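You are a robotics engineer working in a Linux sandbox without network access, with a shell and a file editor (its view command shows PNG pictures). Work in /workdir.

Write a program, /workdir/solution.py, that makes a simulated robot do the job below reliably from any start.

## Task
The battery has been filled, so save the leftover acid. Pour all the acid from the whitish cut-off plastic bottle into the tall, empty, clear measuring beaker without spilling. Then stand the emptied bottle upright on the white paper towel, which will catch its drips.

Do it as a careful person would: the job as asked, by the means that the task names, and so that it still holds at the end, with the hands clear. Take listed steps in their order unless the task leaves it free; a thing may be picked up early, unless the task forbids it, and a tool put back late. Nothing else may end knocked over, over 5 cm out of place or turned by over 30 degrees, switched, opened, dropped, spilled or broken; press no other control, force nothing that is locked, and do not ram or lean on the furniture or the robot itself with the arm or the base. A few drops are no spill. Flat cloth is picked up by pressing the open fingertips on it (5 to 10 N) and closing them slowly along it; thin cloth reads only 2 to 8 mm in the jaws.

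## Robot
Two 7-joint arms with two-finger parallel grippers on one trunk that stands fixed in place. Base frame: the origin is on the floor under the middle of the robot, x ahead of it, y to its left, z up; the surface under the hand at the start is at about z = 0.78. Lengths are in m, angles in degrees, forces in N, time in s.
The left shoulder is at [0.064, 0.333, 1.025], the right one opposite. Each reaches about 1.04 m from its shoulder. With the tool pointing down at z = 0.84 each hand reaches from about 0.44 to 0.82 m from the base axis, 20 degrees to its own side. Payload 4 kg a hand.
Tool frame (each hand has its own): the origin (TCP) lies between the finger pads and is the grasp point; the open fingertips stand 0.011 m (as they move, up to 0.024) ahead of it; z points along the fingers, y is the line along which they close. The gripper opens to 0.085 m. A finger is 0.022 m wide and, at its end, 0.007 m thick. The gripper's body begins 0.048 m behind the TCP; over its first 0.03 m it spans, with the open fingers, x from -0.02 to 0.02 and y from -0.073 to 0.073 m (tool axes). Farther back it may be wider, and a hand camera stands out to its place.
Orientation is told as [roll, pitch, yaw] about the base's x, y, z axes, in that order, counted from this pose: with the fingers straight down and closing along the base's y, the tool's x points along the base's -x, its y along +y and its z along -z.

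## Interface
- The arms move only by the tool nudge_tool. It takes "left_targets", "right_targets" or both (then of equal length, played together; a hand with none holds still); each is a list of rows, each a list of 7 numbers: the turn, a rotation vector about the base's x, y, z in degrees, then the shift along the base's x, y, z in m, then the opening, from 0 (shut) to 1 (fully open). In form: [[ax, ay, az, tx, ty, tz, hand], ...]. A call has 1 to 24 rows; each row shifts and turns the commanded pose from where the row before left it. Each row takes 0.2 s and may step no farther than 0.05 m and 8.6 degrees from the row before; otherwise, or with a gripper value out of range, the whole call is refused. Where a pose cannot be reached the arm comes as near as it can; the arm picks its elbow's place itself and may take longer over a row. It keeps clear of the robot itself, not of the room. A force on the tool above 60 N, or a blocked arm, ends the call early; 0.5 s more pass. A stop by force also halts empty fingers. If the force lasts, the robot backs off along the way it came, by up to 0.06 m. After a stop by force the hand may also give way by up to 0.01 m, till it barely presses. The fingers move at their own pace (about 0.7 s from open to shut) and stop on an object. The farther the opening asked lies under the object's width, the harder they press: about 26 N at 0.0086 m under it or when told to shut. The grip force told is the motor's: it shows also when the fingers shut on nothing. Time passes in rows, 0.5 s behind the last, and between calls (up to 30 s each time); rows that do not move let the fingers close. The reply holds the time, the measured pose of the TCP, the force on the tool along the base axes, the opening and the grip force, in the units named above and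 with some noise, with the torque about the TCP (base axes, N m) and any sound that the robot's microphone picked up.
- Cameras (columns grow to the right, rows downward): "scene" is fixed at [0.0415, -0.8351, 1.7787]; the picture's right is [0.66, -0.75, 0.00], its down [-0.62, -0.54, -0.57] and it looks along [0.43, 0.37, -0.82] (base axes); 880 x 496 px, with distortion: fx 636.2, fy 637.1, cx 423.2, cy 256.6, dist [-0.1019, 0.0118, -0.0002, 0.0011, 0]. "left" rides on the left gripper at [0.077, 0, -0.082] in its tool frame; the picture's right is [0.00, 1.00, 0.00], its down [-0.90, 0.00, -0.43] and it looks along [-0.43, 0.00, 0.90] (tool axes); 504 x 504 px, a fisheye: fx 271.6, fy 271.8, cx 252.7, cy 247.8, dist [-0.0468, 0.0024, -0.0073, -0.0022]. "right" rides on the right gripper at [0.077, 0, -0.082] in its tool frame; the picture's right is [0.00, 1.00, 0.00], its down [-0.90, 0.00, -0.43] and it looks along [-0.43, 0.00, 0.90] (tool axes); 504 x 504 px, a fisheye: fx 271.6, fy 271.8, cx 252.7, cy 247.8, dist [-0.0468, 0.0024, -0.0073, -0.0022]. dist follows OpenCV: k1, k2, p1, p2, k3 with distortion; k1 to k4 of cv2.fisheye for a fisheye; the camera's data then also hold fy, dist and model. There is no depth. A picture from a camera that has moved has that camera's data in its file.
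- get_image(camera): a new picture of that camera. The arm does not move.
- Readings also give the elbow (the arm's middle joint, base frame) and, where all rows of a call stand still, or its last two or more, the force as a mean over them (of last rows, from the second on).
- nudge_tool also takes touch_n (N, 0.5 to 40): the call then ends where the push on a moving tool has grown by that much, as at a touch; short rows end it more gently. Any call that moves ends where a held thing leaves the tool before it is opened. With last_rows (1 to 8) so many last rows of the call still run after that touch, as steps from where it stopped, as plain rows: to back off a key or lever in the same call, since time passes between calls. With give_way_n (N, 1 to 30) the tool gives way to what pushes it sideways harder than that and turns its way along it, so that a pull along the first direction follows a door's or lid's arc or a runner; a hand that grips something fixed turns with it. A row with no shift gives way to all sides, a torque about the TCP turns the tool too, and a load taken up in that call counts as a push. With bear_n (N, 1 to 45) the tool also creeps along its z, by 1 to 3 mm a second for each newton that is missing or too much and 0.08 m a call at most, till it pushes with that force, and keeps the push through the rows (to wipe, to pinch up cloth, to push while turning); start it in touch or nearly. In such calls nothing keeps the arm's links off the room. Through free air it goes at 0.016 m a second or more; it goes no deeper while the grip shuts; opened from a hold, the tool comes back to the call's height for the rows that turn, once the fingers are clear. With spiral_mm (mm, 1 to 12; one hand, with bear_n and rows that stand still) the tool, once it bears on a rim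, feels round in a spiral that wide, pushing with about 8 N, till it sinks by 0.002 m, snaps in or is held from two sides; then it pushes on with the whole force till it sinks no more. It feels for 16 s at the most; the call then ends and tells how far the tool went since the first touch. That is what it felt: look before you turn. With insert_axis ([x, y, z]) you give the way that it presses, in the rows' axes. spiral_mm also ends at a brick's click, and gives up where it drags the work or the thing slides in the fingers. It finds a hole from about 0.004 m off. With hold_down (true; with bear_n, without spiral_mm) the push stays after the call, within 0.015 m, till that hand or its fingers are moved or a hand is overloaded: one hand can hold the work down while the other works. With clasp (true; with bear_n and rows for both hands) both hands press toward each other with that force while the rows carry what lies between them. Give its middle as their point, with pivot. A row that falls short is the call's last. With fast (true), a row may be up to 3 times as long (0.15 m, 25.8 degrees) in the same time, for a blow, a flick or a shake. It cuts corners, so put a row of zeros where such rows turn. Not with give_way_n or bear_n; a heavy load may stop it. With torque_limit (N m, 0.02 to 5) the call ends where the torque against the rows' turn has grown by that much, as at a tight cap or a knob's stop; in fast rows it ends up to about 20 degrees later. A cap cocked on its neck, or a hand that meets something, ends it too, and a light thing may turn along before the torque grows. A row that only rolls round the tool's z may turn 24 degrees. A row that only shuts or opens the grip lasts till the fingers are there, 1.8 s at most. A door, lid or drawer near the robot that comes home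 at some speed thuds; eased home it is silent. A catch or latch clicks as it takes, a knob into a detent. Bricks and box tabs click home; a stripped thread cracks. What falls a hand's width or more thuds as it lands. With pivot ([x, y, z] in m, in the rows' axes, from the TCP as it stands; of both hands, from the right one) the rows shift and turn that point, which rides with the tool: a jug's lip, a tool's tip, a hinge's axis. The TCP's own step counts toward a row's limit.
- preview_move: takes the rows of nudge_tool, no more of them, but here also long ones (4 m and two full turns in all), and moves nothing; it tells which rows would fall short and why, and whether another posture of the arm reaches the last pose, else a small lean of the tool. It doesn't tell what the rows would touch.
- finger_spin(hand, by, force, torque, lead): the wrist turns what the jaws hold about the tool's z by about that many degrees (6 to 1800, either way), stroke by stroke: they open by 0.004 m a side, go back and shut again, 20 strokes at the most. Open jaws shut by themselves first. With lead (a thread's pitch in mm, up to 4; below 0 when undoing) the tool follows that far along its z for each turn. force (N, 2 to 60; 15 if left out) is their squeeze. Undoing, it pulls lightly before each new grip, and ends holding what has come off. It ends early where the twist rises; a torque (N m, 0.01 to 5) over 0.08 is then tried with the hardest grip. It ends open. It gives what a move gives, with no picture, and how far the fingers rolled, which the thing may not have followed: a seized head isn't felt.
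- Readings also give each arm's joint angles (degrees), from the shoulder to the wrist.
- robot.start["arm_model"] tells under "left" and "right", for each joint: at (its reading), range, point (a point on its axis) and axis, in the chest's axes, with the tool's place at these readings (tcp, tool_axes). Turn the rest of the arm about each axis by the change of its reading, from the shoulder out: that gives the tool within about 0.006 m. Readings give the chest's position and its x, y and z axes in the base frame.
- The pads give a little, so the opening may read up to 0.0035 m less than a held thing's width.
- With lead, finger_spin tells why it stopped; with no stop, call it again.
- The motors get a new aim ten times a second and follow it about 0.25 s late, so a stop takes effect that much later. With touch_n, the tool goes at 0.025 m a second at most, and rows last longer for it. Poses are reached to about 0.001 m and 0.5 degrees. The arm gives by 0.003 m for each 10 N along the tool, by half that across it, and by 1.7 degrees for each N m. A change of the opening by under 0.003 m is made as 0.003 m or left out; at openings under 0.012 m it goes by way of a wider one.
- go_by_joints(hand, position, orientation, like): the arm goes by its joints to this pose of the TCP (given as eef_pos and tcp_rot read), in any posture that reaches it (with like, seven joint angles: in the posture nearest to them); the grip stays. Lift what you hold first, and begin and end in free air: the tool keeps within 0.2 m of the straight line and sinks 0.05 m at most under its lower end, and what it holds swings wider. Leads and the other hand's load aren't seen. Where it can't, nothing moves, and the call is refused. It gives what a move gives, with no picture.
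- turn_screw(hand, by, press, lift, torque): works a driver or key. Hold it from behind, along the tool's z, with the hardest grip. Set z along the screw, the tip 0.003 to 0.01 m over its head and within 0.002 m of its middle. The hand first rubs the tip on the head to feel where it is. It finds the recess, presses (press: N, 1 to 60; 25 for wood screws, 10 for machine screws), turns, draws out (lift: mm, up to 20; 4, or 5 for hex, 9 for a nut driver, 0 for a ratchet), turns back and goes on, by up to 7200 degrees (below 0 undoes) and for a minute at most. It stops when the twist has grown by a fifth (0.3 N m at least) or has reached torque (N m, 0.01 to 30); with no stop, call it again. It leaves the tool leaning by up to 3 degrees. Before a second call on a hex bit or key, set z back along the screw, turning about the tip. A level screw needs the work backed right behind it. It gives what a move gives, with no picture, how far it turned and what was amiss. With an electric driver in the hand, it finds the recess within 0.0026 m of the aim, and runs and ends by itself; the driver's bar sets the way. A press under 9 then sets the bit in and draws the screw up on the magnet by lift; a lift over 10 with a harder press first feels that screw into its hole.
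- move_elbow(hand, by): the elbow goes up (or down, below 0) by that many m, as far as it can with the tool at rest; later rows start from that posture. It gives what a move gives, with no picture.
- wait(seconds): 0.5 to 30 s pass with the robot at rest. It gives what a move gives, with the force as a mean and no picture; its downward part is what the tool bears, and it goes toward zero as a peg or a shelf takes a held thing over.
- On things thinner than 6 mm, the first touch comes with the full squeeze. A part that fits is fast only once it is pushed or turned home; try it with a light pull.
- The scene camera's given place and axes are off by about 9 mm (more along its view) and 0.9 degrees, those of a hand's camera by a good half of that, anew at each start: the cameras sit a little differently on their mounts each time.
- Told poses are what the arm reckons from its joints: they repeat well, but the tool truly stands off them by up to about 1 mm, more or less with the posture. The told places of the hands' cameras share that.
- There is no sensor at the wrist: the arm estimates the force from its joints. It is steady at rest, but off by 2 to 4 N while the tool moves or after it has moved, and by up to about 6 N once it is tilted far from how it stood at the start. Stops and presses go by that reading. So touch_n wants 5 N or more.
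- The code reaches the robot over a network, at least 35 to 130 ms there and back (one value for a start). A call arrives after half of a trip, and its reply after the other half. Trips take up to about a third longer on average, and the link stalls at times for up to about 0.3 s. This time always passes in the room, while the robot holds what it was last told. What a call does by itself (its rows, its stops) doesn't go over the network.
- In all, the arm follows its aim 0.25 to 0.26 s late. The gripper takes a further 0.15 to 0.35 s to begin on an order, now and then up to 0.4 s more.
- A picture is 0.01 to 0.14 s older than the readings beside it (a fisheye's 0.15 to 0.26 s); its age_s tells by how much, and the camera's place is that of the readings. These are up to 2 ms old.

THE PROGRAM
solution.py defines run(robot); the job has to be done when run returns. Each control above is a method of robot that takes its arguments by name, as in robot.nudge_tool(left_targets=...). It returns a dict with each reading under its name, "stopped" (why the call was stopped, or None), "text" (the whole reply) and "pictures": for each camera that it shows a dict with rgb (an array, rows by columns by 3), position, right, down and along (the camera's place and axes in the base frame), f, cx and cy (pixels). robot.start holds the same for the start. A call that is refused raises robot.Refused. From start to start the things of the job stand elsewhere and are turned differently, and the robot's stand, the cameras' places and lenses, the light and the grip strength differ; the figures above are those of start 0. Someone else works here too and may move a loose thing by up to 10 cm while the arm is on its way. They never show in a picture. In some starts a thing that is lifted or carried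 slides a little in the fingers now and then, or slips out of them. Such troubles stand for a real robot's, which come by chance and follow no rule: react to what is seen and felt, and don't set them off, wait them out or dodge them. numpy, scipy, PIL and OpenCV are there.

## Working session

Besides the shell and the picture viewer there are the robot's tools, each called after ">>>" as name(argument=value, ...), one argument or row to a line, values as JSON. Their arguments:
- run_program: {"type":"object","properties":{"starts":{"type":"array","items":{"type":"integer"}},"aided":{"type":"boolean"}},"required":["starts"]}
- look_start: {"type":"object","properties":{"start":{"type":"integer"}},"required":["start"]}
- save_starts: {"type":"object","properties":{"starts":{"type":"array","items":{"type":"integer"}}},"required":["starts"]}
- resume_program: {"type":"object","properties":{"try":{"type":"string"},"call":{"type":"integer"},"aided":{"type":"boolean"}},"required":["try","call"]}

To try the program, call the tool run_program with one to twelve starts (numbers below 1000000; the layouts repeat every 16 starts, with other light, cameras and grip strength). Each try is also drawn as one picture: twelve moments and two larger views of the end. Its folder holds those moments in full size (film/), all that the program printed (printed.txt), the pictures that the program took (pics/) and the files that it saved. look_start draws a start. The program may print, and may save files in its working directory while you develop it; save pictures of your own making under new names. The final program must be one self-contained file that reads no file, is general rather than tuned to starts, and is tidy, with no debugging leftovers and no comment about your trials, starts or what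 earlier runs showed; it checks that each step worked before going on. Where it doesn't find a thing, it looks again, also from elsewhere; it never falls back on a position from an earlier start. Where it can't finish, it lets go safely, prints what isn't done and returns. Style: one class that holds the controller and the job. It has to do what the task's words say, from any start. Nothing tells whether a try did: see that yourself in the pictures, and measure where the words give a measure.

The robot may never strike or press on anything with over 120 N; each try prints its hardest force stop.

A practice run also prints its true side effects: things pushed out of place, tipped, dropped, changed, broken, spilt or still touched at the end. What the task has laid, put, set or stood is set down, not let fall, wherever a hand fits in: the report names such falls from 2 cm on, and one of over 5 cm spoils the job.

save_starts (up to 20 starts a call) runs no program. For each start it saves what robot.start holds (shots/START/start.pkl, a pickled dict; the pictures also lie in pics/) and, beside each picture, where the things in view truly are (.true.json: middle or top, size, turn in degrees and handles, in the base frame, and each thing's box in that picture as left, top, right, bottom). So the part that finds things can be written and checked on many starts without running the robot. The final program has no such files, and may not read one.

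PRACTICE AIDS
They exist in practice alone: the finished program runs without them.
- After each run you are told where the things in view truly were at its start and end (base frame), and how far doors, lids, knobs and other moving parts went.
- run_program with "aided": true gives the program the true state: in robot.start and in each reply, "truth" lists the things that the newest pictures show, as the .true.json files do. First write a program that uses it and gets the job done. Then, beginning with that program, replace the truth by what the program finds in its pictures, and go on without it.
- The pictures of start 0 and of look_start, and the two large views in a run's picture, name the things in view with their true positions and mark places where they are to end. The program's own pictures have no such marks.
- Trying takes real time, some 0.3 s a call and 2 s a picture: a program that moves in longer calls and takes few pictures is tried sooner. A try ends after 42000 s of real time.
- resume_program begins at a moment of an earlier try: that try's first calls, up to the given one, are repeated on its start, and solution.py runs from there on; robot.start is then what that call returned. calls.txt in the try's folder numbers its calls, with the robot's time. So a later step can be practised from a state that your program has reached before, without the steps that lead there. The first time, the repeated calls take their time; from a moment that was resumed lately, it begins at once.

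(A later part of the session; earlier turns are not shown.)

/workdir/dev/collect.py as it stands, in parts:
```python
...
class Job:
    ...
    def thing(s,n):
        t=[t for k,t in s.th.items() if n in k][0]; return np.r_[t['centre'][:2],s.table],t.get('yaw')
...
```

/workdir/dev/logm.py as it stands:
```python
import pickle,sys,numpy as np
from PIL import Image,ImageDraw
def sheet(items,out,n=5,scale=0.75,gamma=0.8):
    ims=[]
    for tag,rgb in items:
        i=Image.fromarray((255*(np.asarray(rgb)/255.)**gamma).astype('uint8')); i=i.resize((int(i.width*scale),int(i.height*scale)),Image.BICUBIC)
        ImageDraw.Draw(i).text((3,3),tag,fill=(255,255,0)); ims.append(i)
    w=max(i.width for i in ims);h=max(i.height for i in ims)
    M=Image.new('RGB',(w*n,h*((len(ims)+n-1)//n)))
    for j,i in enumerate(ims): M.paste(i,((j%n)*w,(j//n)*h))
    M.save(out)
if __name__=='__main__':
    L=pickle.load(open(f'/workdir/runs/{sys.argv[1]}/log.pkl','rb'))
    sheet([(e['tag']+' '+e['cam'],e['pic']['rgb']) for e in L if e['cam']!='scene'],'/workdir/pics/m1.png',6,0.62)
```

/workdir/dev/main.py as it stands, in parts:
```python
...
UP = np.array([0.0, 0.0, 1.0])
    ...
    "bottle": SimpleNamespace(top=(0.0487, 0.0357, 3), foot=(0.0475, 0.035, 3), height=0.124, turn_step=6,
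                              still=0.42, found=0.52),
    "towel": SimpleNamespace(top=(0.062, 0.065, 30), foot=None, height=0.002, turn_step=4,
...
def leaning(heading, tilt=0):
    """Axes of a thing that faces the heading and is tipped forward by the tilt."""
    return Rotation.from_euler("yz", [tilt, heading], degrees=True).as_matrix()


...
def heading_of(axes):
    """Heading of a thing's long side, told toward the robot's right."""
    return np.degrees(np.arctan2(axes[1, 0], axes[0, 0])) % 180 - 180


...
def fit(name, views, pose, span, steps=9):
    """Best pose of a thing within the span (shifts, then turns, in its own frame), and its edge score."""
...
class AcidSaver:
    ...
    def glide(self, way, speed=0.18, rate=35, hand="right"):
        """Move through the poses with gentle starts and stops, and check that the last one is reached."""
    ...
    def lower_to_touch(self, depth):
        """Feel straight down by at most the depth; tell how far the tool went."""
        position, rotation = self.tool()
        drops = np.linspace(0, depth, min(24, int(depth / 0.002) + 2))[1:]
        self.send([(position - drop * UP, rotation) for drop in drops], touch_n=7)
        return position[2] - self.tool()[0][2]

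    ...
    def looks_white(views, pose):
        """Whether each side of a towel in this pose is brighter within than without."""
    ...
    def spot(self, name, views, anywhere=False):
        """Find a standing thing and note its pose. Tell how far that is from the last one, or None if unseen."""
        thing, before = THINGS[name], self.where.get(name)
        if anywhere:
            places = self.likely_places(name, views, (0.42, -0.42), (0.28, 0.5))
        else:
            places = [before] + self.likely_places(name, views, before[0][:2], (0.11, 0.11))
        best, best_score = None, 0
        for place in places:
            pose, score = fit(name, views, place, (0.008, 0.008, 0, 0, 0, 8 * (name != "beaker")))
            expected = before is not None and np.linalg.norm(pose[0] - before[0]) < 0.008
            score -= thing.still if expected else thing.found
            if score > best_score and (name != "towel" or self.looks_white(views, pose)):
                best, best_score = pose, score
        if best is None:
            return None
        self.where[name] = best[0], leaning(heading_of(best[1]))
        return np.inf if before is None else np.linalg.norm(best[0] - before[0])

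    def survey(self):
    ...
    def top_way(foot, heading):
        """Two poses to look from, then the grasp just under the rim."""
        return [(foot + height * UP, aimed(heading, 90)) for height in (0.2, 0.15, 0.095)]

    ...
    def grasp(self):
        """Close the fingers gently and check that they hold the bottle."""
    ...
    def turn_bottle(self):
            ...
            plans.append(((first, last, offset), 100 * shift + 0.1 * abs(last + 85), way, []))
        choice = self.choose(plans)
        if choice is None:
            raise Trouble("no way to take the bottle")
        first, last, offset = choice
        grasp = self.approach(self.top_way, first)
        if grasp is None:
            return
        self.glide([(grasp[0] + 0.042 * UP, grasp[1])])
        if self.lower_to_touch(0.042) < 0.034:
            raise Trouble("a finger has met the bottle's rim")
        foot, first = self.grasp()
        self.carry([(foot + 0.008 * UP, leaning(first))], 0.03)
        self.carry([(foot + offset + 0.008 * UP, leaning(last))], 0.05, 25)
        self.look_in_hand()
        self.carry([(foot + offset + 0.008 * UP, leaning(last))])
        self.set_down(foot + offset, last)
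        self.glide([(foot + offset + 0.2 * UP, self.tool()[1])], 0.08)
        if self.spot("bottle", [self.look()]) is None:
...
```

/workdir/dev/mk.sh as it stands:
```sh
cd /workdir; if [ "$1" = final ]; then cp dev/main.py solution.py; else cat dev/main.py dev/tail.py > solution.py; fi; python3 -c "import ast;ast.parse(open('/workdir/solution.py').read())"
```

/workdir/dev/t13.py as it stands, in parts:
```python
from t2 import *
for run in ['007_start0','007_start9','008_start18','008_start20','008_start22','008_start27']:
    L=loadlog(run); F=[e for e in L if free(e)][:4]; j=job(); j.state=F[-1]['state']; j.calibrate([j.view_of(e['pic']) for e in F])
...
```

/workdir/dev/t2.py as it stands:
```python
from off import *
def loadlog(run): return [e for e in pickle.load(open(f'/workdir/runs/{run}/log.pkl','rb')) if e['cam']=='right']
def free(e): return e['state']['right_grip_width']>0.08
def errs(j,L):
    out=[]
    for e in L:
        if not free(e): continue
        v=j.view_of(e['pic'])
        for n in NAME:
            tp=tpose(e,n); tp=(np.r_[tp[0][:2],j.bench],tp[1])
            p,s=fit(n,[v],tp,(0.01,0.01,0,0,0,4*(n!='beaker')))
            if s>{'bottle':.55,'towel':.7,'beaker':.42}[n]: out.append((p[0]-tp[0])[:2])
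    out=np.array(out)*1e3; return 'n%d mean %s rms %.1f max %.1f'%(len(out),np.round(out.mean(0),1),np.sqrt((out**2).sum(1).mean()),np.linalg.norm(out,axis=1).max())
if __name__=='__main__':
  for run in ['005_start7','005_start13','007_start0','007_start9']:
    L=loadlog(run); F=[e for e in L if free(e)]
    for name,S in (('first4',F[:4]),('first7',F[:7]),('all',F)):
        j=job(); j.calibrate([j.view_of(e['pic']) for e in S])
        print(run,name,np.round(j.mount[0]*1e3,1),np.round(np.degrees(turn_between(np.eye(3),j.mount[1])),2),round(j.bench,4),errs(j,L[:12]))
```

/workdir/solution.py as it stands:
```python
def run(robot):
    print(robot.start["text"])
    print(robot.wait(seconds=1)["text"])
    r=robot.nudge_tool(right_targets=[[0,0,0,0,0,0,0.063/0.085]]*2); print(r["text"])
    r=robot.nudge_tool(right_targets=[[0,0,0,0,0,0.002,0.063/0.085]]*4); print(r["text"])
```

```bash
cd /workdir/dev; python3 - <<'E'
s=open('main.py').read()
def rep(a,b):
    global s
    assert s.count(a)==1,(s.count(a),a)
    s=s.replace(a,b)
rep('''        best, best_score = None, 0
        for place in places:
            pose, score = fit(name, views, place, (0.008, 0.008, 0, 0, 0, 8 * (name != "beaker")))
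            expected = before is not None and np.linalg.norm(pose[0] - before[0]) < 0.008
            score -= thing.still if expected else thing.found
            if score > best_score and (name != "towel" or self.looks_white(views, pose)):
                best, best_score = pose, score
        if best is None:
            return None
        self.where[name] = best[0], leaning(heading_of(best[1]))
        return np.inf if before is None else np.linalg.norm(best[0] - before[0])
''','''
        def shift(pose):
            return np.inf if before is None else np.linalg.norm((pose[0] - before[0])[:2])

        def margin(pose, score):
            if name == "towel" and not self.looks_white(views, pose):
                return -1
            return score - (thing.still if shift(pose) < 0.008 else thing.found)

        span = (0.008, 0.008, 0, 0, 0, 8 * (name != "beaker"))
        pose, score = max((fit(name, views, place, span) for place in places), key=lambda entry: margin(*entry))
        if name == "bottle":
            pose, score = fit(name, views, pose, (0.008, 0.003, 0.003, 0, 0, 2))
        if margin(pose, score) < 0:
            return None
        self.where[name] = np.r_[pose[0][:2], self.bench], leaning(heading_of(pose[1]))
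        return shift(pose)
''')
rep('''for height in (0.2, 0.15, 0.095)]''','''for height in (0.2, 0.15, 0.104)]''')
rep('''        self.glide([(grasp[0] + 0.042 * UP, grasp[1])])
        if self.lower_to_touch(0.042) < 0.034:
''','''        self.glide([(grasp[0] + 0.036 * UP, grasp[1])])
        if self.lower_to_touch(0.036) < 0.03:
''')
rep('''still=0.42, found=0.52),''','''still=0.44, found=0.55),''')
open('main.py','w').write(s)
from t2 import *
from logm import sheet
it=[]
for r in ['008_start18','008_start20','008_start22','008_start27']:
    L=loadlog(r); it.append((r,L[-1]['pic']['rgb'][60:460,80:430]))
sheet(it,'/workdir/pics/m1.png',4,1.4,0.55)
E
sh mk.sh
```

```text
(no output)
```

View /workdir/pics/m1.png

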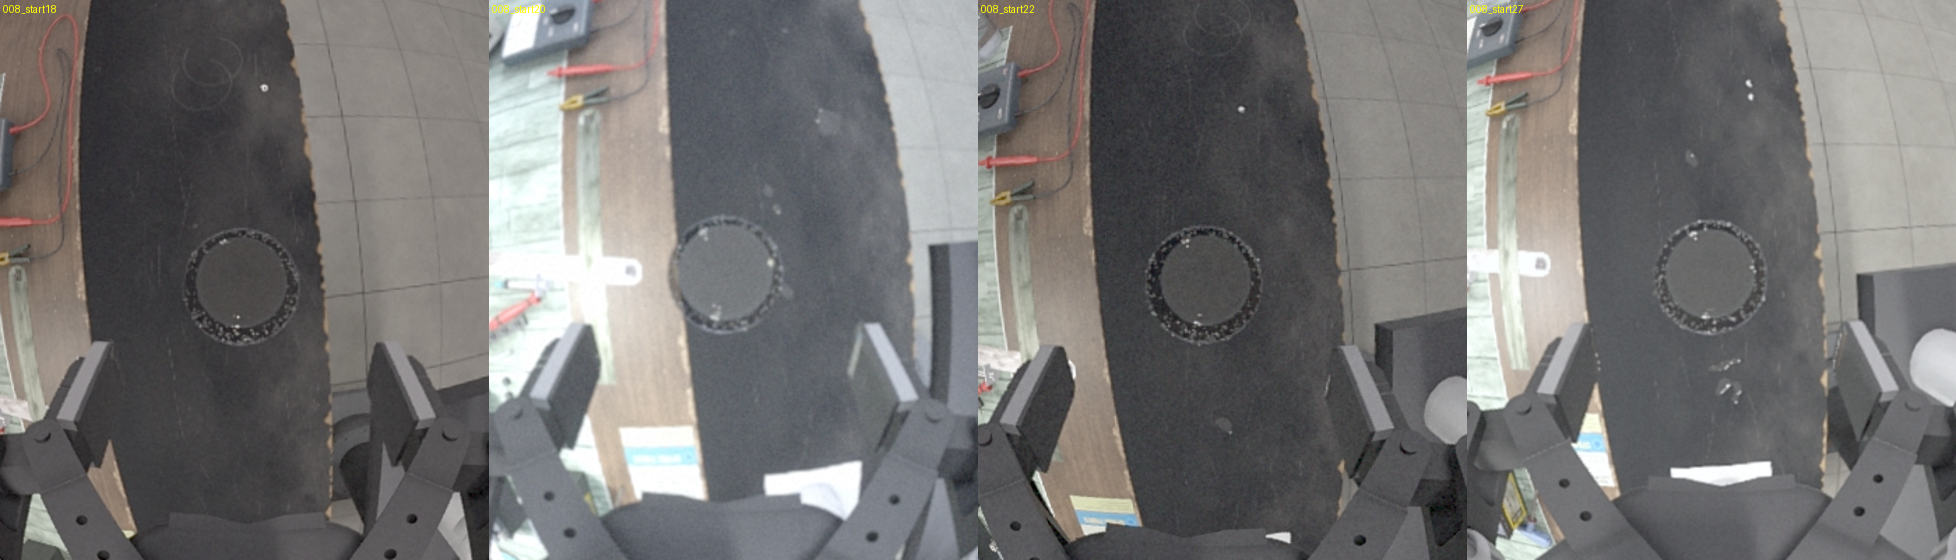

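>>> run_program(
  starts=[17,19,21,23,24,26,28,29,30,31],
  aided=true,
)

```text
start 17: the program ran to its end; ended at 313 s after 151 calls; force stops 0; side effects: tissue was pushed out of place; picture: runs/010_start17/film.png
truly, at the start (base frame, m): cut-off plastic bottle middle [0.441, -0.401, 0.843], turned -80.0 degrees; tall measuring beaker middle [0.405, -0.596, 0.84], turned -117.0 degrees; white paper towel middle [0.38, -0.08, 0.781], its own corners [[0.318, -0.015, 0.783], [0.318, -0.145, 0.784], [0.442, -0.145, 0.78], [0.442, -0.016, 0.782]], 100% lying open; white business card middle [0.568, -0.143, 0.78], turned 0.0 degrees; blue and yellow business card middle [0.568, -0.199, 0.78], turned 0.0 degrees
truly, at the end (base frame, m): cut-off plastic bottle middle [0.391, 0.062, 0.843], turned -20.0 degrees; tall measuring beaker middle [0.405, -0.596, 0.84], turned -117.0 degrees; white paper towel middle [0.393, 0.061, 0.781], its own corners [[0.388, 0.15, 0.783], [0.304, 0.051, 0.784], [0.399, -0.029, 0.78], [0.482, 0.07, 0.782]], 100% lying open; voltmeter clip middle [0.622, -0.62, 0.785], turned 5.0 degrees; voltmeter clip jaw middle [0.621, -0.63, 0.785], turned to -0.0 degrees (shut 0.0, open 27.0); red test probe middle [0.639, -0.673, 0.788], turned -8.0 degrees; black meter lead middle [0.551, -0.772, 0.783]; tarnished steel ruler middle [0.618, -0.45, 0.781], turned -91.0 degrees; wallet flap middle [0.636, 0.372, 0.795], turned to -0.0 degrees (shut 0.0, open 178.0); black wallet middle [0.636, 0.372, 0.788], turned -115.0 degrees; voltmeter dial middle [0.652, -0.76, 0.815], turned to 0.0 degrees (shut 0.0, open 55.0); red probe lead middle [0.553, -0.83, 0.782]; red flux brush middle [0.651, 0.496, 0.793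], turned -37.0 degrees; red flux brush middle [0.66, 0.523, 0.793], turned -36.0 degrees; needle voltmeter middle [0.678, -0.76, 0.797], turned -90.0 degrees; bright steel ruler middle [0.698, -0.431, 0.78], turned 172.0 degrees
truly, parts that move: wallet flap turns from 0 (shut) to 178 (open) degrees: -0 at the start, -0 to -0 on the way, -0 at the end; voltmeter clip jaw turns from 0 (shut) to 27 (open) degrees: -0 at the start, -0 to -0 on the way, -0 at the end; voltmeter dial turns from 0 (shut) to 55 (open) degrees: 0 at the start, 0 to 0 on the way, 0 at the end; wide syringe plunger slides from 0 (shut) to 42 (open) mm: -0 at the start, -0 to -0 on the way, -0 at the end; tweezers arm turns from 0 (shut) to 5 (open) degrees: -0 at the start, -0 to -0 on the way, -0 at the end; fan switch turns from -12 (shut) to 12 (open) degrees: -12 at the start, -12 to -12 on the way, -12 at the end
cal [-0.7  5.2  5.8] 0.7793 [3 bot 0.81/0.32  e1] [3 tow 0.68/0.63  e6] [3 bea 0.68/0.13  e1] plan True [4 bot 0.88/0.46 d1 e0] [4 bea 0.64/0.17 d1 e2] [5 bot 0.78/0.31 d2 e1] [6 bot 0.64/0.47 d2 e0] plan [-98, 1] [9 bea 0.60/0.26 d2 e3] [10 bea 0.56/0.25 d1 e2] <16 SLID 0.66 [4.1 2.1] -3.3> stream False plan [-60, 1]   MOVED 93.9 white pap [0.38, -0.08, 0.781] [0.393, 0.061, 0.781] None None
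<18 SLID 0.68 [ 20.6 -15.5] -0.5> [18 tow 0.00/0.50 LOST e147] [19 tow 0.00/0.35 LOST e147] [20 tow 0.07/0.32 LOST e147] down z0.8564   MOVED 117.5 cut-off p [0.38, -0.085, 0.858] [0.379, -0.084, 0.843] -59.0 -59.0
[22 bot 0.87/0.33 d2 e1] [22 tow 0.00/0.36 LOST e147] Starting over: the bottle is not seen standing on the towel
[25 bot 0.00/0.20 LOST e1] [25 tow 0.63/0.51 d223 e305] [25 bea 0.38/0.14 d2 e2] [25 bot 0.00/0.44 LOST e1] [26 bot 0.00/0.27 LOST e1] [26 bot 0.00/0.44 LOST e1] [27 bot 0.00/0.30 LOST e1] [27 bot 0.00/0.39 LOST e1] [28 bot 0.31/0.32 LOST e1] [28 bot 0.64/0.47 d2 e2] plan True [29 bot 0.87/0.33 d2 e1] [29 bea 0.32/0.25 d1 e1] [30 bot 0.64/0.40 d1 e1] [31 bot 0.61/0.30 d1 e0] plan [-70, 1] [34 tow 0.29/0.45 LOST e305] <35 SLID 0.63 [2.4 6. ] -4.2> [35 tow 0.24/0.45 LOST e305] <36 SLID 0.65 [0.3 5.3] -1.4> [36 tow 0.31/0.40 LOST e305] <37 SLID 0.61 [-2.5  6. ] -1.0> down z0.8242   MOVED 208.5 cut-off p [0.582, -0.175, 0.864] [0.581, -0.175, 0.843] -70.0 -70.0
[38 bot 0.55/0.46 d2 e1] [38 tow 0.41/0.41 LOST e305] Starting over: the bottle is not seen standing on the towel
[41 bot 0.00/0.19 LOST e1] [41 tow 0.00/0.51 LOST e305] [41 bea 0.38/0.17 d1 e2] [41 bot 0.00/0.43 LOST e1] [41 tow 0.00/0.54 LOST e305] [42 bot 0.00/0.30 LOST e1] [42 tow 0.00/0.50 LOST e305] [42 bot 0.00/0.42 LOST e1] [42 tow 0.00/0.55 LOST e305] [43 bot 0.00/0.31 LOST e1] [43 tow 0.00/0.50 LOST e305] [43 bot 0.00/0.39 LOST e1] [43 tow 0.54/0.55 LOST e305] [44 bot 0.35/0.34 LOST e1] [44 tow 0.47/0.49 LOST e305] [44 bot 0.55/0.39 d5 e5] [44 tow 0.81/0.76 d304 e3] plan True [45 bot 0.66/0.49 d5 e0] [45 bea 0.32/0.21 d2 e4] [46 bot 0.63/0.40 d1 e1] [47 bot 0.55/0.23 d0 e1] <49 SLID 0.62 [ 4.4 -0.6] -1.2> plan [-20, 1] [50 tow 0.75/0.41 d3 e1] down z0.8422   MOVED 302.9 cut-off p [0.39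, 0.061, 0.859] [0.391, 0.062, 0.843] -18.0 -20.0
[52 bot 0.65/0.28 d3 e0] [52 tow 0.81/0.51 d0 e1] Done: the acid is in the beaker and the bottle stands on the towel.
t 302.9

start 19: the program ran to its end; ended at 116 s after 58 calls; force stops 0; side effects: none; picture: runs/010_start19/film.png
truly, at the start (base frame, m): cut-off plastic bottle middle [0.486, -0.399, 0.843], turned 86.0 degrees; tall measuring beaker middle [0.467, -0.655, 0.84], turned -180.0 degrees; white paper towel middle [0.38, -0.13, 0.781], its own corners [[0.318, -0.065, 0.783], [0.318, -0.195, 0.784], [0.442, -0.195, 0.78], [0.442, -0.066, 0.782]], 100% lying open; white business card middle [0.568, -0.193, 0.78], turned 0.0 degrees; blue T-handle wrench middle [0.664, -0.117, 0.786], turned -114.0 degrees; open motorcycle battery middle [0.711, -0.153, 0.824], turned -91.0 degrees; blue and yellow business card middle [0.568, -0.249, 0.78], turned 0.0 degrees
truly, at the end (base frame, m): cut-off plastic bottle middle [0.381, -0.131, 0.843], turned 121.0 degrees; tall measuring beaker middle [0.467, -0.655, 0.84], turned -180.0 degrees; white paper towel middle [0.38, -0.13, 0.781], its own corners [[0.318, -0.065, 0.783], [0.318, -0.195, 0.784], [0.442, -0.195, 0.78], [0.442, -0.066, 0.782]], 100% lying open; voltmeter clip middle [0.622, -0.67, 0.785], turned 5.0 degrees; voltmeter clip jaw middle [0.621, -0.68, 0.785], turned to -0.0 degrees (shut 0.0, open 27.0); red test probe middle [0.639, -0.723, 0.788], turned -8.0 degrees; black meter lead middle [0.551, -0.822, 0.783]; tarnished steel ruler middle [0.618, -0.5, 0.781], turned -91.0 degrees; voltmeter dial middle [0.652, -0.81, 0.815], turned to 0.0 degrees (shut 0.0, open 55.0); wallet flap middle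 [0.636, 0.322, 0.795], turned to -0.0 degrees (shut 0.0, open 178.0); red probe lead middle [0.553, -0.88, 0.782]; needle voltmeter middle [0.678, -0.81, 0.797], turned -90.0 degrees; black wallet middle [0.636, 0.322, 0.788], turned -115.0 degrees; red flux brush middle [0.651, 0.446, 0.793], turned -37.0 degrees; bright steel ruler middle [0.698, -0.481, 0.78], turned 172.0 degrees; wide syringe plunger middle [0.7, -0.459, 0.788], slid to -0.0 (shut 0.0, open 0.042)
truly, parts that move: wallet flap turns from 0 (shut) to 178 (open) degrees: -0 at the start, -0 to -0 on the way, -0 at the end; voltmeter clip jaw turns from 0 (shut) to 27 (open) degrees: -0 at the start, -0 to -0 on the way, -0 at the end; wide syringe plunger slides from 0 (shut) to 42 (open) mm: -0 at the start, -0 to -0 on the way, -0 at the end; tweezers arm turns from 0 (shut) to 5 (open) degrees: -0 at the start, -0 to -0 on the way, -0 at the end; voltmeter dial turns from 0 (shut) to 55 (open) degrees: 0 at the start, 0 to 0 on the way, 0 at the end
cal [-5.4 -1.  -5.1] 0.7792 [3 bot 0.66/0.34  e0] [3 tow 0.76/0.53  e1] [3 bea 0.57/0.14  e0] plan True [4 bot 0.88/0.34 d1 e1] [4 bea 0.62/0.22 d2 e1] [5 bot 0.80/0.45 d1 e0] [6 bot 0.74/0.37 d1 e0] plan [-98, 1] [9 bea 0.65/0.22 d1 e1] [10 bea 0.67/0.23 d0 e1] stream False plan [-60, 1] [18 tow 0.68/0.39 d1 e0] down z0.8423   MOVED 109.4 cut-off p [0.38, -0.13, 0.857] [0.381, -0.131, 0.843] 120.0 121.0
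[20 bot 0.69/0.32 d1 e1] [20 tow 0.82/0.43 d1 e0] Done: the acid is in the beaker and the bottle stands on the towel.
t 109.4

start 21: the program ran to its end; ended at 110 s after 57 calls; force stops 0; side effects: none; picture: runs/010_start21/film.png
truly, at the start (base frame, m): cut-off plastic bottle middle [0.362, -0.454, 0.843], turned 74.0 degrees; tall measuring beaker middle [0.33, -0.628, 0.84], turned -21.0 degrees; white paper towel middle [0.38, -0.18, 0.781], its own corners [[0.318, -0.115, 0.783], [0.318, -0.245, 0.784], [0.442, -0.245, 0.78], [0.442, -0.116, 0.782]], 100% lying open
truly, at the end (base frame, m): cut-off plastic bottle middle [0.379, -0.179, 0.843], turned 101.0 degrees; tall measuring beaker middle [0.33, -0.628, 0.84], turned -21.0 degrees; white paper towel middle [0.38, -0.18, 0.781], its own corners [[0.318, -0.115, 0.783], [0.318, -0.245, 0.784], [0.442, -0.245, 0.78], [0.442, -0.116, 0.782]], 100% lying open; red flux brush middle [0.651, 0.396, 0.793], turned -37.0 degrees; wallet flap middle [0.636, 0.272, 0.795], turned to -0.0 degrees (shut 0.0, open 178.0); red flux brush middle [0.66, 0.423, 0.793], turned -36.0 degrees; black wallet middle [0.636, 0.272, 0.788], turned -115.0 degrees; tarnished steel ruler middle [0.618, -0.55, 0.781], turned -91.0 degrees; voltmeter clip middle [0.622, -0.72, 0.785], turned 5.0 degrees; dark green tea tin middle [0.794, 0.391, 0.868], turned -90.0 degrees; voltmeter clip jaw middle [0.621, -0.73, 0.785], turned to -0.0 degrees (shut 0.0, open 27.0)
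truly, parts that move: wallet flap turns from 0 (shut) to 178 (open) degrees: -0 at the start, -0 to -0 on the way, -0 at the end; voltmeter clip jaw turns from 0 (shut) to 27 (open) degrees: -0 at the start, -0 to -0 on the way, -0 at the end; wide syringe plunger slides from 0 (shut) to 42 (open) mm: -0 at the start, -0 to -0 on the way, -0 at the end; tweezers arm turns from 0 (shut) to 5 (open) degrees: -0 at the start, -0 to -0 on the way, -0 at the end
cal [-4.4  2.3 -7. ] 0.7792 [3 bot 0.87/0.33  e0] [3 tow 0.71/0.49  e4] [3 bea 0.61/0.17  e1] plan True [4 bot 0.89/0.45 d1 e1] [4 bea 0.64/0.20 d1 e2] [5 bot 0.79/0.48 d0 e1] [6 bot 0.76/0.29 d1 e1] plan [-106, 1] [9 bea 0.48/0.32 d1 e2] [10 bea 0.58/0.18 d1 e2] <11 SLID 0.82 [2.8 1.1] -2.9> <12 SLID 0.85 [-0.3  1.6] -4.6> stream False plan [-80, 1] <18 SLID 0.78 [-0.1  4.4] -4.6> [18 tow 0.82/0.48 d4 e1] <19 SLID 0.74 [3.6 0.3] -3.6> down z0.8443   MOVED 104.0 cut-off p [0.381, -0.183, 0.859] [0.379, -0.179, 0.843] 100.0 101.0
[20 bot 0.59/0.36 d2 e2] [20 tow 0.81/0.43 d1 e1] Done: the acid is in the beaker and the bottle stands on the towel.
t 104.0

start 23: the program ran to its end; ended at 145 s after 76 calls; force stops 0; side effects: none; picture: runs/010_start23/film.png
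truly, at the start (base frame, m): cut-off plastic bottle middle [0.295, -0.271, 0.843], turned 176.0 degrees; tall measuring beaker middle [0.242, -0.451, 0.84], turned 134.0 degrees; white paper towel middle [0.33, -0.08, 0.781], its own corners [[0.268, -0.015, 0.783], [0.268, -0.145, 0.784], [0.392, -0.145, 0.78], [0.392, -0.016, 0.782]], 100% lying open; blue T-handle wrench middle [0.614, -0.067, 0.786], turned -114.0 degrees; white business card middle [0.518, -0.143, 0.78], turned 0.0 degrees; open motorcycle battery middle [0.661, -0.103, 0.824], turned -91.0 degrees; blue and yellow business card middle [0.518, -0.199, 0.78], turned 0.0 degrees; tarnished steel ruler middle [0.568, -0.45, 0.781], turned -91.0 degrees
truly, at the end (base frame, m): cut-off plastic bottle middle [0.328, -0.077, 0.843], turned 120.0 degrees; tall measuring beaker middle [0.242, -0.451, 0.84], turned 134.0 degrees; white paper towel middle [0.33, -0.08, 0.781], its own corners [[0.268, -0.015, 0.783], [0.268, -0.145, 0.784], [0.392, -0.145, 0.78], [0.392, -0.016, 0.782]], 100% lying open; wallet flap middle [0.586, 0.372, 0.795], turned to -0.0 degrees (shut 0.0, open 178.0); black wallet middle [0.586, 0.372, 0.788], turned -115.0 degrees; red flux brush middle [0.601, 0.496, 0.793], turned -37.0 degrees; dark green tea tin middle [0.744, 0.491, 0.868], turned -90.0 degrees; yellow glue tube middle [0.683, 0.346, 0.789], turned -105.0 degrees; red flux brush middle [0.61, 0.523, 0.793], turned -36.0 degrees; black-lead clip middle [0.702, 0.326, 0.785], turned 102.0 degrees; black-lead clip jaw middle [0.712, 0.326, 0.785], turned to -0.0 degrees (shut 0.0, open 27.0); red-lead clip middle [0.723, 0.326, 0.785], turned 113.0 degrees; tarnished steel ruler middle [0.568, -0.45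, 0.781], turned -91.0 degrees; broken polystyrene block middle [0.789, 0.482, 0.848], turned -100.0 degrees; red-lead clip jaw middle [0.733, 0.329, 0.785], turned to -0.0 degrees (shut 0.0, open 27.0)
truly, parts that move: wallet flap turns from 0 (shut) to 178 (open) degrees: -0 at the start, -0 to -0 on the way, -0 at the end; black-lead clip jaw turns from 0 (shut) to 27 (open) degrees: -0 at the start, -0 to -0 on the way, -0 at the end; red-lead clip jaw turns from 0 (shut) to 27 (open) degrees: -0 at the start, -0 to -0 on the way, -0 at the end; wide syringe plunger slides from 0 (shut) to 42 (open) mm: -0 at the start, -0 to -0 on the way, -0 at the end; voltmeter clip jaw turns from 0 (shut) to 27 (open) degrees: -0 at the start, -0 to -0 on the way, -0 at the end; voltmeter dial turns from 0 (shut) to 55 (open) degrees: 0 at the start, 0 to 0 on the way, 0 at the end
cal [-3.6  3.1  4.8] 0.78 [3 bot 0.77/0.42  e1] [3 tow 0.82/0.58  e3] [3 bea 0.53/0.14  e2] plan [-2, -85, 0.0] [4 bot 0.82/0.38 d1 e0] [4 bea 0.54/0.15 d1 e1] [5 bot 0.75/0.35 d0 e0] down z0.8847 [8 bot 0.77/0.35 d0 e1] plan True [9 bot 0.89/0.42 d0 e1] [9 bea 0.50/0.20 d0 e2] [10 bot 0.82/0.39 d1 e2] [11 bot 0.73/0.35 d0 e2] plan [-106, 1] [14 bea 0.43/0.25 d2 e3] [15 bea 0.49/0.21 d1 e2] stream False plan [-60, 1] [23 tow 0.62/0.47 d3 e0] <24 SLID 0.58 [ 3.8 -1. ] -0.7> down z0.8429   MOVED 139.9 cut-off p [0.33, -0.081, 0.857] [0.328, -0.077, 0.843] 120.0 120.0
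[25 bot 0.62/0.33 d3 e1] [25 tow 0.82/0.42 d0 e1] Done: the acid is in the beaker and the bottle stands on the towel.
t 139.9

start 24: the program ran to its end; ended at 110 s after 57 calls; force stops 0; side effects: none; picture: runs/010_start24/film.png
truly, at the start (base frame, m): cut-off plastic bottle middle [0.483, -0.317, 0.843], turned 95.0 degrees; tall measuring beaker middle [0.494, -0.518, 0.84], turned -15.0 degrees; white paper towel middle [0.43, -0.08, 0.781], its own corners [[0.368, -0.015, 0.783], [0.368, -0.145, 0.784], [0.492, -0.145, 0.78], [0.492, -0.016, 0.782]], 100% lying open; white business card middle [0.618, -0.143, 0.78], turned 0.0 degrees
truly, at the end (base frame, m): cut-off plastic bottle middle [0.43, -0.077, 0.843], turned 129.0 degrees; tall measuring beaker middle [0.494, -0.518, 0.84], turned -15.0 degrees; white paper towel middle [0.43, -0.08, 0.781], its own corners [[0.368, -0.015, 0.783], [0.368, -0.145, 0.784], [0.492, -0.145, 0.78], [0.492, -0.016, 0.782]], 100% lying open; tarnished steel ruler middle [0.668, -0.45, 0.781], turned -91.0 degrees; voltmeter clip middle [0.672, -0.62, 0.785], turned 5.0 degrees; voltmeter clip jaw middle [0.671, -0.63, 0.785], turned to -0.0 degrees (shut 0.0, open 27.0); red test probe middle [0.689, -0.673, 0.788], turned -8.0 degrees; wide syringe plunger middle [0.75, -0.409, 0.788], slid to -0.0 (shut 0.0, open 0.042); bright steel ruler middle [0.748, -0.431, 0.78], turned 172.0 degrees; wide syringe middle [0.783, -0.411, 0.787], turned -4.0 degrees; wallet flap middle [0.686, 0.372, 0.795], turned to -0.0 degrees (shut 0.0, open 178.0); black meter lead middle [0.601, -0.772, 0.783]; black wallet middle [0.686, 0.372, 0.788], turned -115.0 degrees; voltmeter dial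 middle [0.702, -0.76, 0.815], turned to 0.0 degrees (shut 0.0, open 55.0); red precision screwdriver middle [0.803, -0.37, 0.787], turned -158.0 degrees; chrome tweezers middle [0.803, -0.437, 0.785], turned 0.0 degrees
truly, parts that move: wallet flap turns from 0 (shut) to 178 (open) degrees: -0 at the start, -0 to -0 on the way, -0 at the end; voltmeter clip jaw turns from 0 (shut) to 27 (open) degrees: -0 at the start, -0 to -0 on the way, -0 at the end; wide syringe plunger slides from 0 (shut) to 42 (open) mm: -0 at the start, -0 to -0 on the way, -0 at the end; tweezers arm turns from 0 (shut) to 5 (open) degrees: -0 at the start, -0 to -0 on the way, -0 at the end; voltmeter dial turns from 0 (shut) to 55 (open) degrees: 0 at the start, 0 to 0 on the way, 0 at the end
cal [1.  4.  7.6] 0.781 [3 bot 0.73/0.22  e0] [3 tow 0.85/0.46  e2] [3 bea 0.57/0.13  e1] plan True [4 bot 0.88/0.37 d0 e0] [4 bea 0.61/0.17 d1 e1] [5 bot 0.79/0.30 d1 e1] [6 bot 0.72/0.47 d1 e1] <7 SLID 0.79 [ 2.1 -2. ] 0.2> plan [-82, 1] [9 bea 0.49/0.26 d1 e1] [10 bea 0.54/0.27 d0 e1] stream False plan [-50, 1] [18 tow 0.65/0.42 d2 e1] down z0.8428   MOVED 103.9 cut-off p [0.428, -0.078, 0.859] [0.43, -0.077, 0.843] 128.0 129.0
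[20 bot 0.59/0.34 d3 e1] [20 tow 0.83/0.42 d0 e0] Done: the acid is in the beaker and the bottle stands on the towel.
t 103.9

start 26: the program ran to its end; ended at 255 s after 145 calls; force stops 0; side effects: none; picture: runs/010_start26/film.png
truly, at the start (base frame, m): cut-off plastic bottle middle [0.395, -0.37, 0.843], turned -24.0 degrees; tall measuring beaker middle [0.377, -0.574, 0.84], turned 156.0 degrees; white paper towel middle [0.38, -0.13, 0.781], its own corners [[0.318, -0.065, 0.783], [0.318, -0.195, 0.784], [0.442, -0.195, 0.78], [0.442, -0.066, 0.782]], 100% lying open; white business card middle [0.568, -0.193, 0.78], turned 0.0 degrees; blue T-handle wrench middle [0.664, -0.117, 0.786], turned -114.0 degrees; open motorcycle battery middle [0.711, -0.153, 0.824], turned -91.0 degrees; blue and yellow business card middle [0.568, -0.249, 0.78], turned 0.0 degrees
truly, at the end (base frame, m): cut-off plastic bottle middle [0.381, -0.131, 0.843], turned -57.0 degrees; tall measuring beaker middle [0.38, -0.575, 0.84], turned 152.0 degrees; white paper towel middle [0.38, -0.13, 0.781], its own corners [[0.318, -0.065, 0.783], [0.318, -0.195, 0.784], [0.442, -0.195, 0.78], [0.442, -0.066, 0.782]], 100% lying open; tarnished steel ruler middle [0.618, -0.5, 0.781], turned -91.0 degrees; wallet flap middle [0.636, 0.322, 0.795], turned to -0.0 degrees (shut 0.0, open 178.0); voltmeter clip middle [0.622, -0.67, 0.785], turned 5.0 degrees; voltmeter clip jaw middle [0.621, -0.68, 0.785], turned to -0.0 degrees (shut 0.0, open 27.0); black wallet middle [0.636, 0.322, 0.788], turned -115.0 degrees; red flux brush middle [0.651, 0.446, 0.793], turned -37.0 degrees; red flux brush middle [0.66, 0.473, 0.793], turned -36.0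 degrees; red test probe middle [0.639, -0.723, 0.788], turned -8.0 degrees; black meter lead middle [0.551, -0.822, 0.783]; dark green tea tin middle [0.794, 0.441, 0.868], turned -90.0 degrees; white glue tube cap middle [0.727, 0.267, 0.795], turned -105.0 degrees; wide syringe plunger middle [0.7, -0.459, 0.788], slid to -0.0 (shut 0.0, open 0.042); bright steel ruler middle [0.698, -0.481, 0.78], turned 172.0 degrees
truly, parts that move: wallet flap turns from 0 (shut) to 178 (open) degrees: -0 at the start, -0 to -0 on the way, -0 at the end; voltmeter clip jaw turns from 0 (shut) to 27 (open) degrees: -0 at the start, -0 to -0 on the way, -0 at the end; wide syringe plunger slides from 0 (shut) to 42 (open) mm: -0 at the start, -0 to -0 on the way, -0 at the end; tweezers arm turns from 0 (shut) to 5 (open) degrees: -0 at the start, -0 to -0 on the way, -0 at the end
cal [2.5 2.4 1.2] 0.7804 [3 bot 0.85/0.29  e1] [3 tow 0.84/0.63  e2] [3 bea 0.64/0.13  e1] plan [-24, -85, 0.0] [4 bot 0.84/0.30 d1 e0] [4 bea 0.65/0.15 d2 e2] [5 bot 0.78/0.31 d0 e0] <7 SLID 0.84 [-1.9 -5.9] 0.4> down z0.8883   MOVED 51.7 cut-off p [0.395, -0.369, 0.847] [0.404, -0.37, 0.843] -85.0 -85.0
[8 bot 0.85/0.39 d10 e1] plan True [9 bot 0.87/0.40 d1 e1] [9 bea 0.61/0.20 d2 e1] [10 bot 0.77/0.32 d1 e1] [11 bot 0.72/0.37 d1 e1] plan [-98, 1] [14 bea 0.59/0.21 d1 e1] [15 bea 0.70/0.19 d0 e1] <17 SLID 0.81 [4.1 5.8] -19.5> Starting over: row 1 steps farther than a row can; nothing moved
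down z0.8562   MOVED 107.5 cut-off p [0.388, -0.497, 0.944] [0.404, -0.372, 0.843] -98.0 -98.0
[20 bot 0.83/0.31 d2 e1] [20 tow 0.84/0.47 d0 e2] [20 bea 0.62/0.14 d3 e1] plan True [21 bot 0.88/0.42 d1 e1] [21 bea 0.65/0.18 d1 e0] [22 bot 0.76/0.35 d0 e0] [23 bot 0.73/0.24 d0 e0] plan [-98, 1] <26 SLID 0.84 [4.7 3. ] -17.0> [26 bea 0.54/0.21 d2 e2] <27 SLID 0.43 [  6.9 -31. ] 3.5> [27 bea 0.71/0.18 d2 e0] Starting over: the bottle has left the fingers
  MOVED 154.8 cut-off p [0.4, -0.446, 0.848] [0.394, -0.456, 0.843] -98.0 -96.0
[30 bot 0.85/0.33 d85 e1] [30 tow 0.84/0.62 d0 e2] [30 bea 0.58/0.15 d1 e1] plan True [31 bot 0.83/0.42 d1 e1] [31 bea 0.58/0.14 d0 e1] [32 bot 0.75/0.38 d0 e0] [33 bot 0.69/0.27 d1 e1] plan [-98, 1] [36 bea 0.64/0.21 d1 e1] [37 bea 0.66/0.21 d1 e1] stream False plan [-60, 1] [45 tow 0.69/0.39 d1 e1] down z0.8434   MOVED 248.6 cut-off p [0.38, -0.131, 0.858] [0.381, -0.131, 0.843] -58.0 -57.0
[47 bot 0.68/0.30 d2 e2] [47 tow 0.81/0.46 d0 e1] Done: the acid is in the beaker and the bottle stands on the towel.
t 248.6

start 28: the program ran to its end; ended at 112 s after 57 calls; force stops 0; side effects: none; picture: runs/010_start28/film.png
truly, at the start (base frame, m): cut-off plastic bottle middle [0.343, -0.316, 0.843], turned 91.0 degrees; tall measuring beaker middle [0.463, -0.433, 0.84], turned 19.0 degrees; white paper towel middle [0.38, -0.08, 0.781], its own corners [[0.318, -0.015, 0.783], [0.318, -0.145, 0.784], [0.442, -0.145, 0.78], [0.442, -0.016, 0.782]], 100% lying open; white business card middle [0.568, -0.143, 0.78], turned 0.0 degrees; blue and yellow business card middle [0.568, -0.199, 0.78], turned 0.0 degrees; open motorcycle battery middle [0.711, -0.103, 0.824], turned -91.0 degrees; blue T-handle wrench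 middle [0.664, -0.067, 0.786], turned -114.0 degrees
truly, at the end (base frame, m): cut-off plastic bottle middle [0.377, -0.077, 0.843], turned 120.0 degrees; tall measuring beaker middle [0.463, -0.433, 0.84], turned 19.0 degrees; white paper towel middle [0.38, -0.08, 0.781], its own corners [[0.318, -0.015, 0.783], [0.318, -0.145, 0.784], [0.442, -0.145, 0.78], [0.442, -0.016, 0.782]], 100% lying open; tarnished steel ruler middle [0.618, -0.45, 0.781], turned -91.0 degrees; wide syringe plunger middle [0.7, -0.409, 0.788], slid to -0.0 (shut 0.0, open 0.042); bright steel ruler middle [0.698, -0.431, 0.78], turned 172.0 degrees; blue and yellow business card middle [0.568, -0.199, 0.78], turned 0.0 degrees; wide syringe middle [0.733, -0.411, 0.787], turned -4.0 degrees; wallet flap middle [0.636, 0.372, 0.795], turned to -0.0 degrees (shut 0.0, open 178.0); voltmeter clip middle [0.622, -0.62, 0.785], turned 5.0 degrees; voltmeter clip jaw middle [0.621, -0.63, 0.785], turned to -0.0 degrees (shut 0.0, open 27.0); black wallet middle [0.636, 0.372, 0.788], turned -115.0 degrees; red precision screwdriver middle [0.753, -0.37, 0.787], turned -158.0 degrees; chrome tweezers middle [0.753, -0.437, 0.785], turned 0.0 degrees; white business card middle [0.568, -0.143, 0.78], turned 0.0 degrees; tweezers arm middle [0.758, -0.443, 0.785], turned to -0.0 degrees (shut 0.0, open 5.0)
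truly, parts that move: wallet flap turns from 0 (shut) to 178 (open) degrees: -0 at the start, -0 to -0 on the way, -0 at the end; voltmeter clip jaw turns from 0 (shut) to 27 (open) degrees: -0 at the start, -0 to -0 on the way, -0 at the end; voltmeter dial turns from 0 (shut) to 55 (open) degrees: 0 at the start, 0 to 0 on the way, 0 at the end; wide syringe plunger slides from 0 (shut) to 42 (open) mm: -0 at the start, -0 to -0 on the way, -0 at the end; tweezers arm turns from 0 (shut) to 5 (open) degrees: -0 at the start, -0 to -0 on the way, -0 at the end
cal [0.4 2.6 2.3] 0.7801 [3 bot 0.81/0.33  e0] [3 tow 0.71/0.56  e1] [3 bea 0.64/0.14  e1] plan True [4 bot 0.89/0.41 d0 e0] [4 bea 0.62/0.20 d2 e2] [5 bot 0.82/0.33 d0 e0] [6 bot 0.77/0.34 d1 e0] plan [-90, 1] [9 bea 0.51/0.19 d1 e1] [10 bea 0.60/0.19 d0 e0] <12 SLID 0.78 [ 3.7 -1. ] -0.6> stream False plan [-60, 1] [18 tow 0.69/0.38 d1 e1] down z0.8428   MOVED 106.4 cut-off p [0.378, -0.077, 0.859] [0.377, -0.077, 0.843] 120.0 120.0
[20 bot 0.71/0.31 d4 e1] [20 tow 0.83/0.46 d1 e0] Done: the acid is in the beaker and the bottle stands on the towel.
t 106.4

start 29: the program ran to its end; ended at 122 s after 57 calls; force stops 0; side effects: none; picture: runs/010_start29/film.png
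truly, at the start (base frame, m): cut-off plastic bottle middle [0.411, -0.394, 0.843], turned 82.0 degrees; tall measuring beaker middle [0.288, -0.459, 0.84], turned 172.0 degrees; white paper towel middle [0.38, -0.18, 0.781], its own corners [[0.318, -0.115, 0.783], [0.318, -0.245, 0.784], [0.442, -0.245, 0.78], [0.442, -0.116, 0.782]], 100% lying open; blue T-handle wrench middle [0.664, -0.167, 0.786], turned -114.0 degrees; white business card middle [0.568, -0.243, 0.78], turned 0.0 degrees; open motorcycle battery middle [0.711, -0.203, 0.824], turned -91.0 degrees
truly, at the end (base frame, m): cut-off plastic bottle middle [0.379, -0.178, 0.843], turned 108.0 degrees; tall measuring beaker middle [0.288, -0.459, 0.84], turned 172.0 degrees; white paper towel middle [0.38, -0.18, 0.781], its own corners [[0.318, -0.115, 0.783], [0.318, -0.244, 0.784], [0.442, -0.245, 0.78], [0.442, -0.116, 0.782]], 100% lying open; red flux brush middle [0.651, 0.396, 0.793], turned -37.0 degrees; wallet flap middle [0.636, 0.272, 0.795], turned to -0.0 degrees (shut 0.0, open 178.0); red flux brush middle [0.66, 0.423, 0.793], turned -36.0 degrees; black wallet middle [0.636, 0.272, 0.788], turned -115.0 degrees; dark green tea tin middle [0.794, 0.391, 0.868], turned -90.0 degrees; blue and yellow business card middle [0.568, -0.299, 0.78], turned 0.0 degrees
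truly, parts that move: wallet flap turns from 0 (shut) to 178 (open) degrees: -0 at the start, -0 to -0 on the way, -0 at the end; voltmeter clip jaw turns from 0 (shut) to 27 (open) degrees: -0 at the start, -0 to -0 on the way, -0 at the end; wide syringe plunger slides from 0 (shut) to 42 (open) mm: -0 at the start, -0 to -0 on the way, -0 at the end
cal [-4.7  2.8 -2.5] 0.7784 [3 bot 0.78/0.18  e1] [3 tow 0.79/0.44  e1] [3 bea 0.52/0.16  e2] plan True [4 bot 0.90/0.42 d1 e2] [4 bea 0.53/0.19 d0 e2] [5 bot 0.79/0.37 d1 e2] [6 bot 0.78/0.36 d1 e2] <7 SLID 0.80 [ 4.1 -0.2] 0.2> plan [-106, 1] [9 bea 0.50/0.30 d0 e2] [10 bea 0.47/0.26 d1 e2] stream False plan [-70, 1] [18 tow 0.66/0.45 d1 e1] down z0.8415   MOVED 116.8 cut-off p [0.379, -0.178, 0.858] [0.379, -0.178, 0.843] 110.0 108.0
[20 bot 0.68/0.39 d3 e2] [20 tow 0.80/0.47 d2 e2] Done: the acid is in the beaker and the bottle stands on the towel.
t 116.8

start 30: the program ran to its end; ended at 138 s after 76 calls; force stops 0; side effects: none; picture: runs/010_start30/film.png
truly, at the start (base frame, m): cut-off plastic bottle middle [0.298, -0.277, 0.843], turned 149.0 degrees; tall measuring beaker middle [0.379, -0.44, 0.84], turned -121.0 degrees; white paper towel middle [0.38, -0.13, 0.781], its own corners [[0.318, -0.065, 0.783], [0.318, -0.195, 0.784], [0.442, -0.195, 0.78], [0.442, -0.066, 0.782]], 100% lying open; white business card middle [0.568, -0.193, 0.78], turned 0.0 degrees; tarnished steel ruler middle [0.618, -0.5, 0.781], turned -91.0 degrees
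truly, at the end (base frame, m): cut-off plastic bottle middle [0.379, -0.128, 0.843], turned 112.0 degrees; tall measuring beaker middle [0.379, -0.44, 0.84], turned -121.0 degrees; white paper towel middle [0.38, -0.13, 0.781], its own corners [[0.318, -0.066, 0.783], [0.318, -0.195, 0.784], [0.442, -0.195, 0.78], [0.442, -0.066, 0.782]], 100% lying open; tarnished steel ruler middle [0.618, -0.5, 0.781], turned -91.0 degrees; blue and yellow business card middle [0.568, -0.249, 0.78], turned 0.0 degrees; wallet flap middle [0.636, 0.322, 0.795], turned to -0.0 degrees (shut 0.0, open 178.0); black wallet middle [0.636, 0.322, 0.788], turned -115.0 degrees; red flux brush middle [0.651, 0.446, 0.793], turned -37.0 degrees; red flux brush middle [0.66, 0.473, 0.793], turned -36.0 degrees; white business card middle [0.568, -0.193, 0.78], turned 0.0 degrees; wide syringe plunger middle [0.7, -0.459, 0.788], slid to -0.0 (shut 0.0, open 0.042); dark green tea tin middle [0.794, 0.441, 0.868], turned -90.0 degrees; bright steel ruler middle [0.698, -0.481, 0.78], turned 172.0 degrees; yellow glue tube middle [0.733, 0.296, 0.789], turned -105.0 degrees; wide syringe middle [0.733, -0.461, 0.787], turned -4.0 degrees
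truly, parts that move: wallet flap turns from 0 (shut) to 178 (open) degrees: -0 at the start, -0 to -0 on the way, -0 at the end; voltmeter clip jaw turns from 0 (shut) to 27 (open) degrees: -0 at the start, -0 to -0 on the way, -0 at the end; wide syringe plunger slides from 0 (shut) to 42 (open) mm: -0 at the start, -0 to -0 on the way, -0 at the end
cal [2.1 2.2 2.7] 0.7789 [3 bot 0.73/0.32  e0] [3 tow 0.77/0.52  e1] [3 bea 0.66/0.16  e1] plan [-29, -95, 0.0] [4 bot 0.83/0.38 d0 e0] [4 bea 0.71/0.19 d0 e1] [5 bot 0.80/0.31 d1 e1] <7 SLID 0.83 [-1.3 -6.1] -0.0> down z0.8891 [8 bot 0.73/0.31 d1 e0] plan True [9 bot 0.86/0.42 d0 e0] [9 bea 0.67/0.24 d1 e0] [10 bot 0.77/0.26 d1 e1] [11 bot 0.75/0.28 d1 e1] plan [-90, 1] <14 SLID 0.77 [4.1 0.4] -0.5> [14 bea 0.62/0.19 d3 e3] <15 SLID 0.85 [-1.7  0.4] -2.1> [15 bea 0.64/0.24 d1 e2] stream False plan [-70, 1] <23 SLID 0.72 [-0.3  3.9] -1.8> [23 tow 0.78/0.40 d1 e0] down z0.8400   MOVED 132.5 cut-off p [0.38, -0.13, 0.858] [0.379, -0.128, 0.843] 110.0 112.0
[25 bot 0.66/0.32 d2 e1] [25 tow 0.81/0.48 d0 e0] Done: the acid is in the beaker and the bottle stands on the towel.
t 132.5

start 31: the program ran to its end; ended at 160 s after 76 calls; force stops 0; side effects: none; picture: runs/010_start31/film.png
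truly, at the start (base frame, m): cut-off plastic bottle middle [0.309, -0.305, 0.843], turned 23.0 degrees; tall measuring beaker middle [0.375, -0.589, 0.84], turned -178.0 degrees; white paper towel middle [0.38, -0.13, 0.781], its own corners [[0.318, -0.065, 0.783], [0.318, -0.195, 0.784], [0.442, -0.195, 0.78], [0.442, -0.066, 0.782]], 100% lying open; white business card middle [0.568, -0.193, 0.78], turned 0.0 degrees; blue T-handle wrench middle [0.664, -0.117, 0.786], turned -114.0 degrees; open motorcycle battery middle [0.711, -0.153, 0.824], turned -91.0 degrees; blue and yellow business card middle [0.568, -0.249, 0.78], turned 0.0 degrees
truly, at the end (base frame, m): cut-off plastic bottle middle [0.379, -0.124, 0.843], turned 108.0 degrees; tall measuring beaker middle [0.375, -0.589, 0.84], turned -178.0 degrees; white paper towel middle [0.38, -0.13, 0.781], its own corners [[0.318, -0.065, 0.783], [0.318, -0.195, 0.784], [0.442, -0.195, 0.78], [0.442, -0.066, 0.782]], 100% lying open; tarnished steel ruler middle [0.618, -0.5, 0.781], turned -91.0 degrees; wallet flap middle [0.636, 0.322, 0.795], turned to -0.0 degrees (shut 0.0, open 178.0); voltmeter clip middle [0.622, -0.67, 0.785], turned 5.0 degrees; voltmeter clip jaw middle [0.621, -0.68, 0.785], turned to -0.0 degrees (shut 0.0, open 27.0); black wallet middle [0.636, 0.322, 0.788], turned -115.0 degrees; red flux brush middle [0.651, 0.446, 0.793], turned -37.0 degrees; red flux brush middle [0.66, 0.473, 0.793], turned -36.0 degrees; red test probe middle [0.639, -0.723, 0.788], turned -8.0 degrees; black meter lead middle [0.551, -0.822, 0.783]; dark green tea tin middle [0.794, 0.441, 0.868], turned -90.0 degrees; yellow glue tube middle [0.733, 0.296, 0.789], turned -105.0 degrees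; bright steel ruler middle [0.698, -0.481, 0.78], turned 172.0 degrees; wide syringe plunger middle [0.7, -0.459, 0.788], slid to -0.0 (shut 0.0, open 0.042)
truly, parts that move: wallet flap turns from 0 (shut) to 178 (open) degrees: -0 at the start, -0 to -0 on the way, -0 at the end; voltmeter clip jaw turns from 0 (shut) to 27 (open) degrees: -0 at the start, -0 to -0 on the way, -0 at the end; wide syringe plunger slides from 0 (shut) to 42 (open) mm: -0 at the start, -0 to -0 on the way, -0 at the end; tweezers arm turns from 0 (shut) to 5 (open) degrees: -0 at the start, -0 to -0 on the way, -0 at the end; voltmeter dial turns from 0 (shut) to 55 (open) degrees: 0 at the start, 0 to 0 on the way, 0 at the end
cal [ 0.1 -2.5 -4.5] 0.7818 [3 bot 0.79/0.35  e1] [3 tow 0.82/0.49  e2] [3 bea 0.62/0.19  e1] plan [-159, -95, 0.0] [4 bot 0.84/0.35 d1 e0] [4 bea 0.58/0.16 d2 e3] [5 bot 0.76/0.33 d0 e0] <6 SLID 0.75 [-1.7 -4. ] 0.1> down z0.8861   MOVED 65.6 cut-off p [0.307, -0.306, 0.854] [0.308, -0.306, 0.843] 85.0 85.0
[8 bot 0.77/0.32 d2 e0] plan True [9 bot 0.88/0.39 d0 e1] [9 bea 0.63/0.15 d1 e2] [10 bot 0.77/0.34 d0 e1] [11 bot 0.77/0.35 d1 e1] <12 SLID 0.82 [ 2.8 -3.3] -0.2> plan [-98, 1] [14 bea 0.64/0.12 d3 e5] [15 bea 0.75/0.22 d1 e4] stream False plan [-70, 1] [23 tow 0.59/0.39 d3 e1] down z0.8442   MOVED 154.4 cut-off p [0.379, -0.126, 0.861] [0.379, -0.124, 0.843] 111.0 108.0
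[25 bot 0.66/0.38 d5 e1] [25 tow 0.84/0.42 d1 e1] Done: the acid is in the beaker and the bottle stands on the towel.
t 154.4
```

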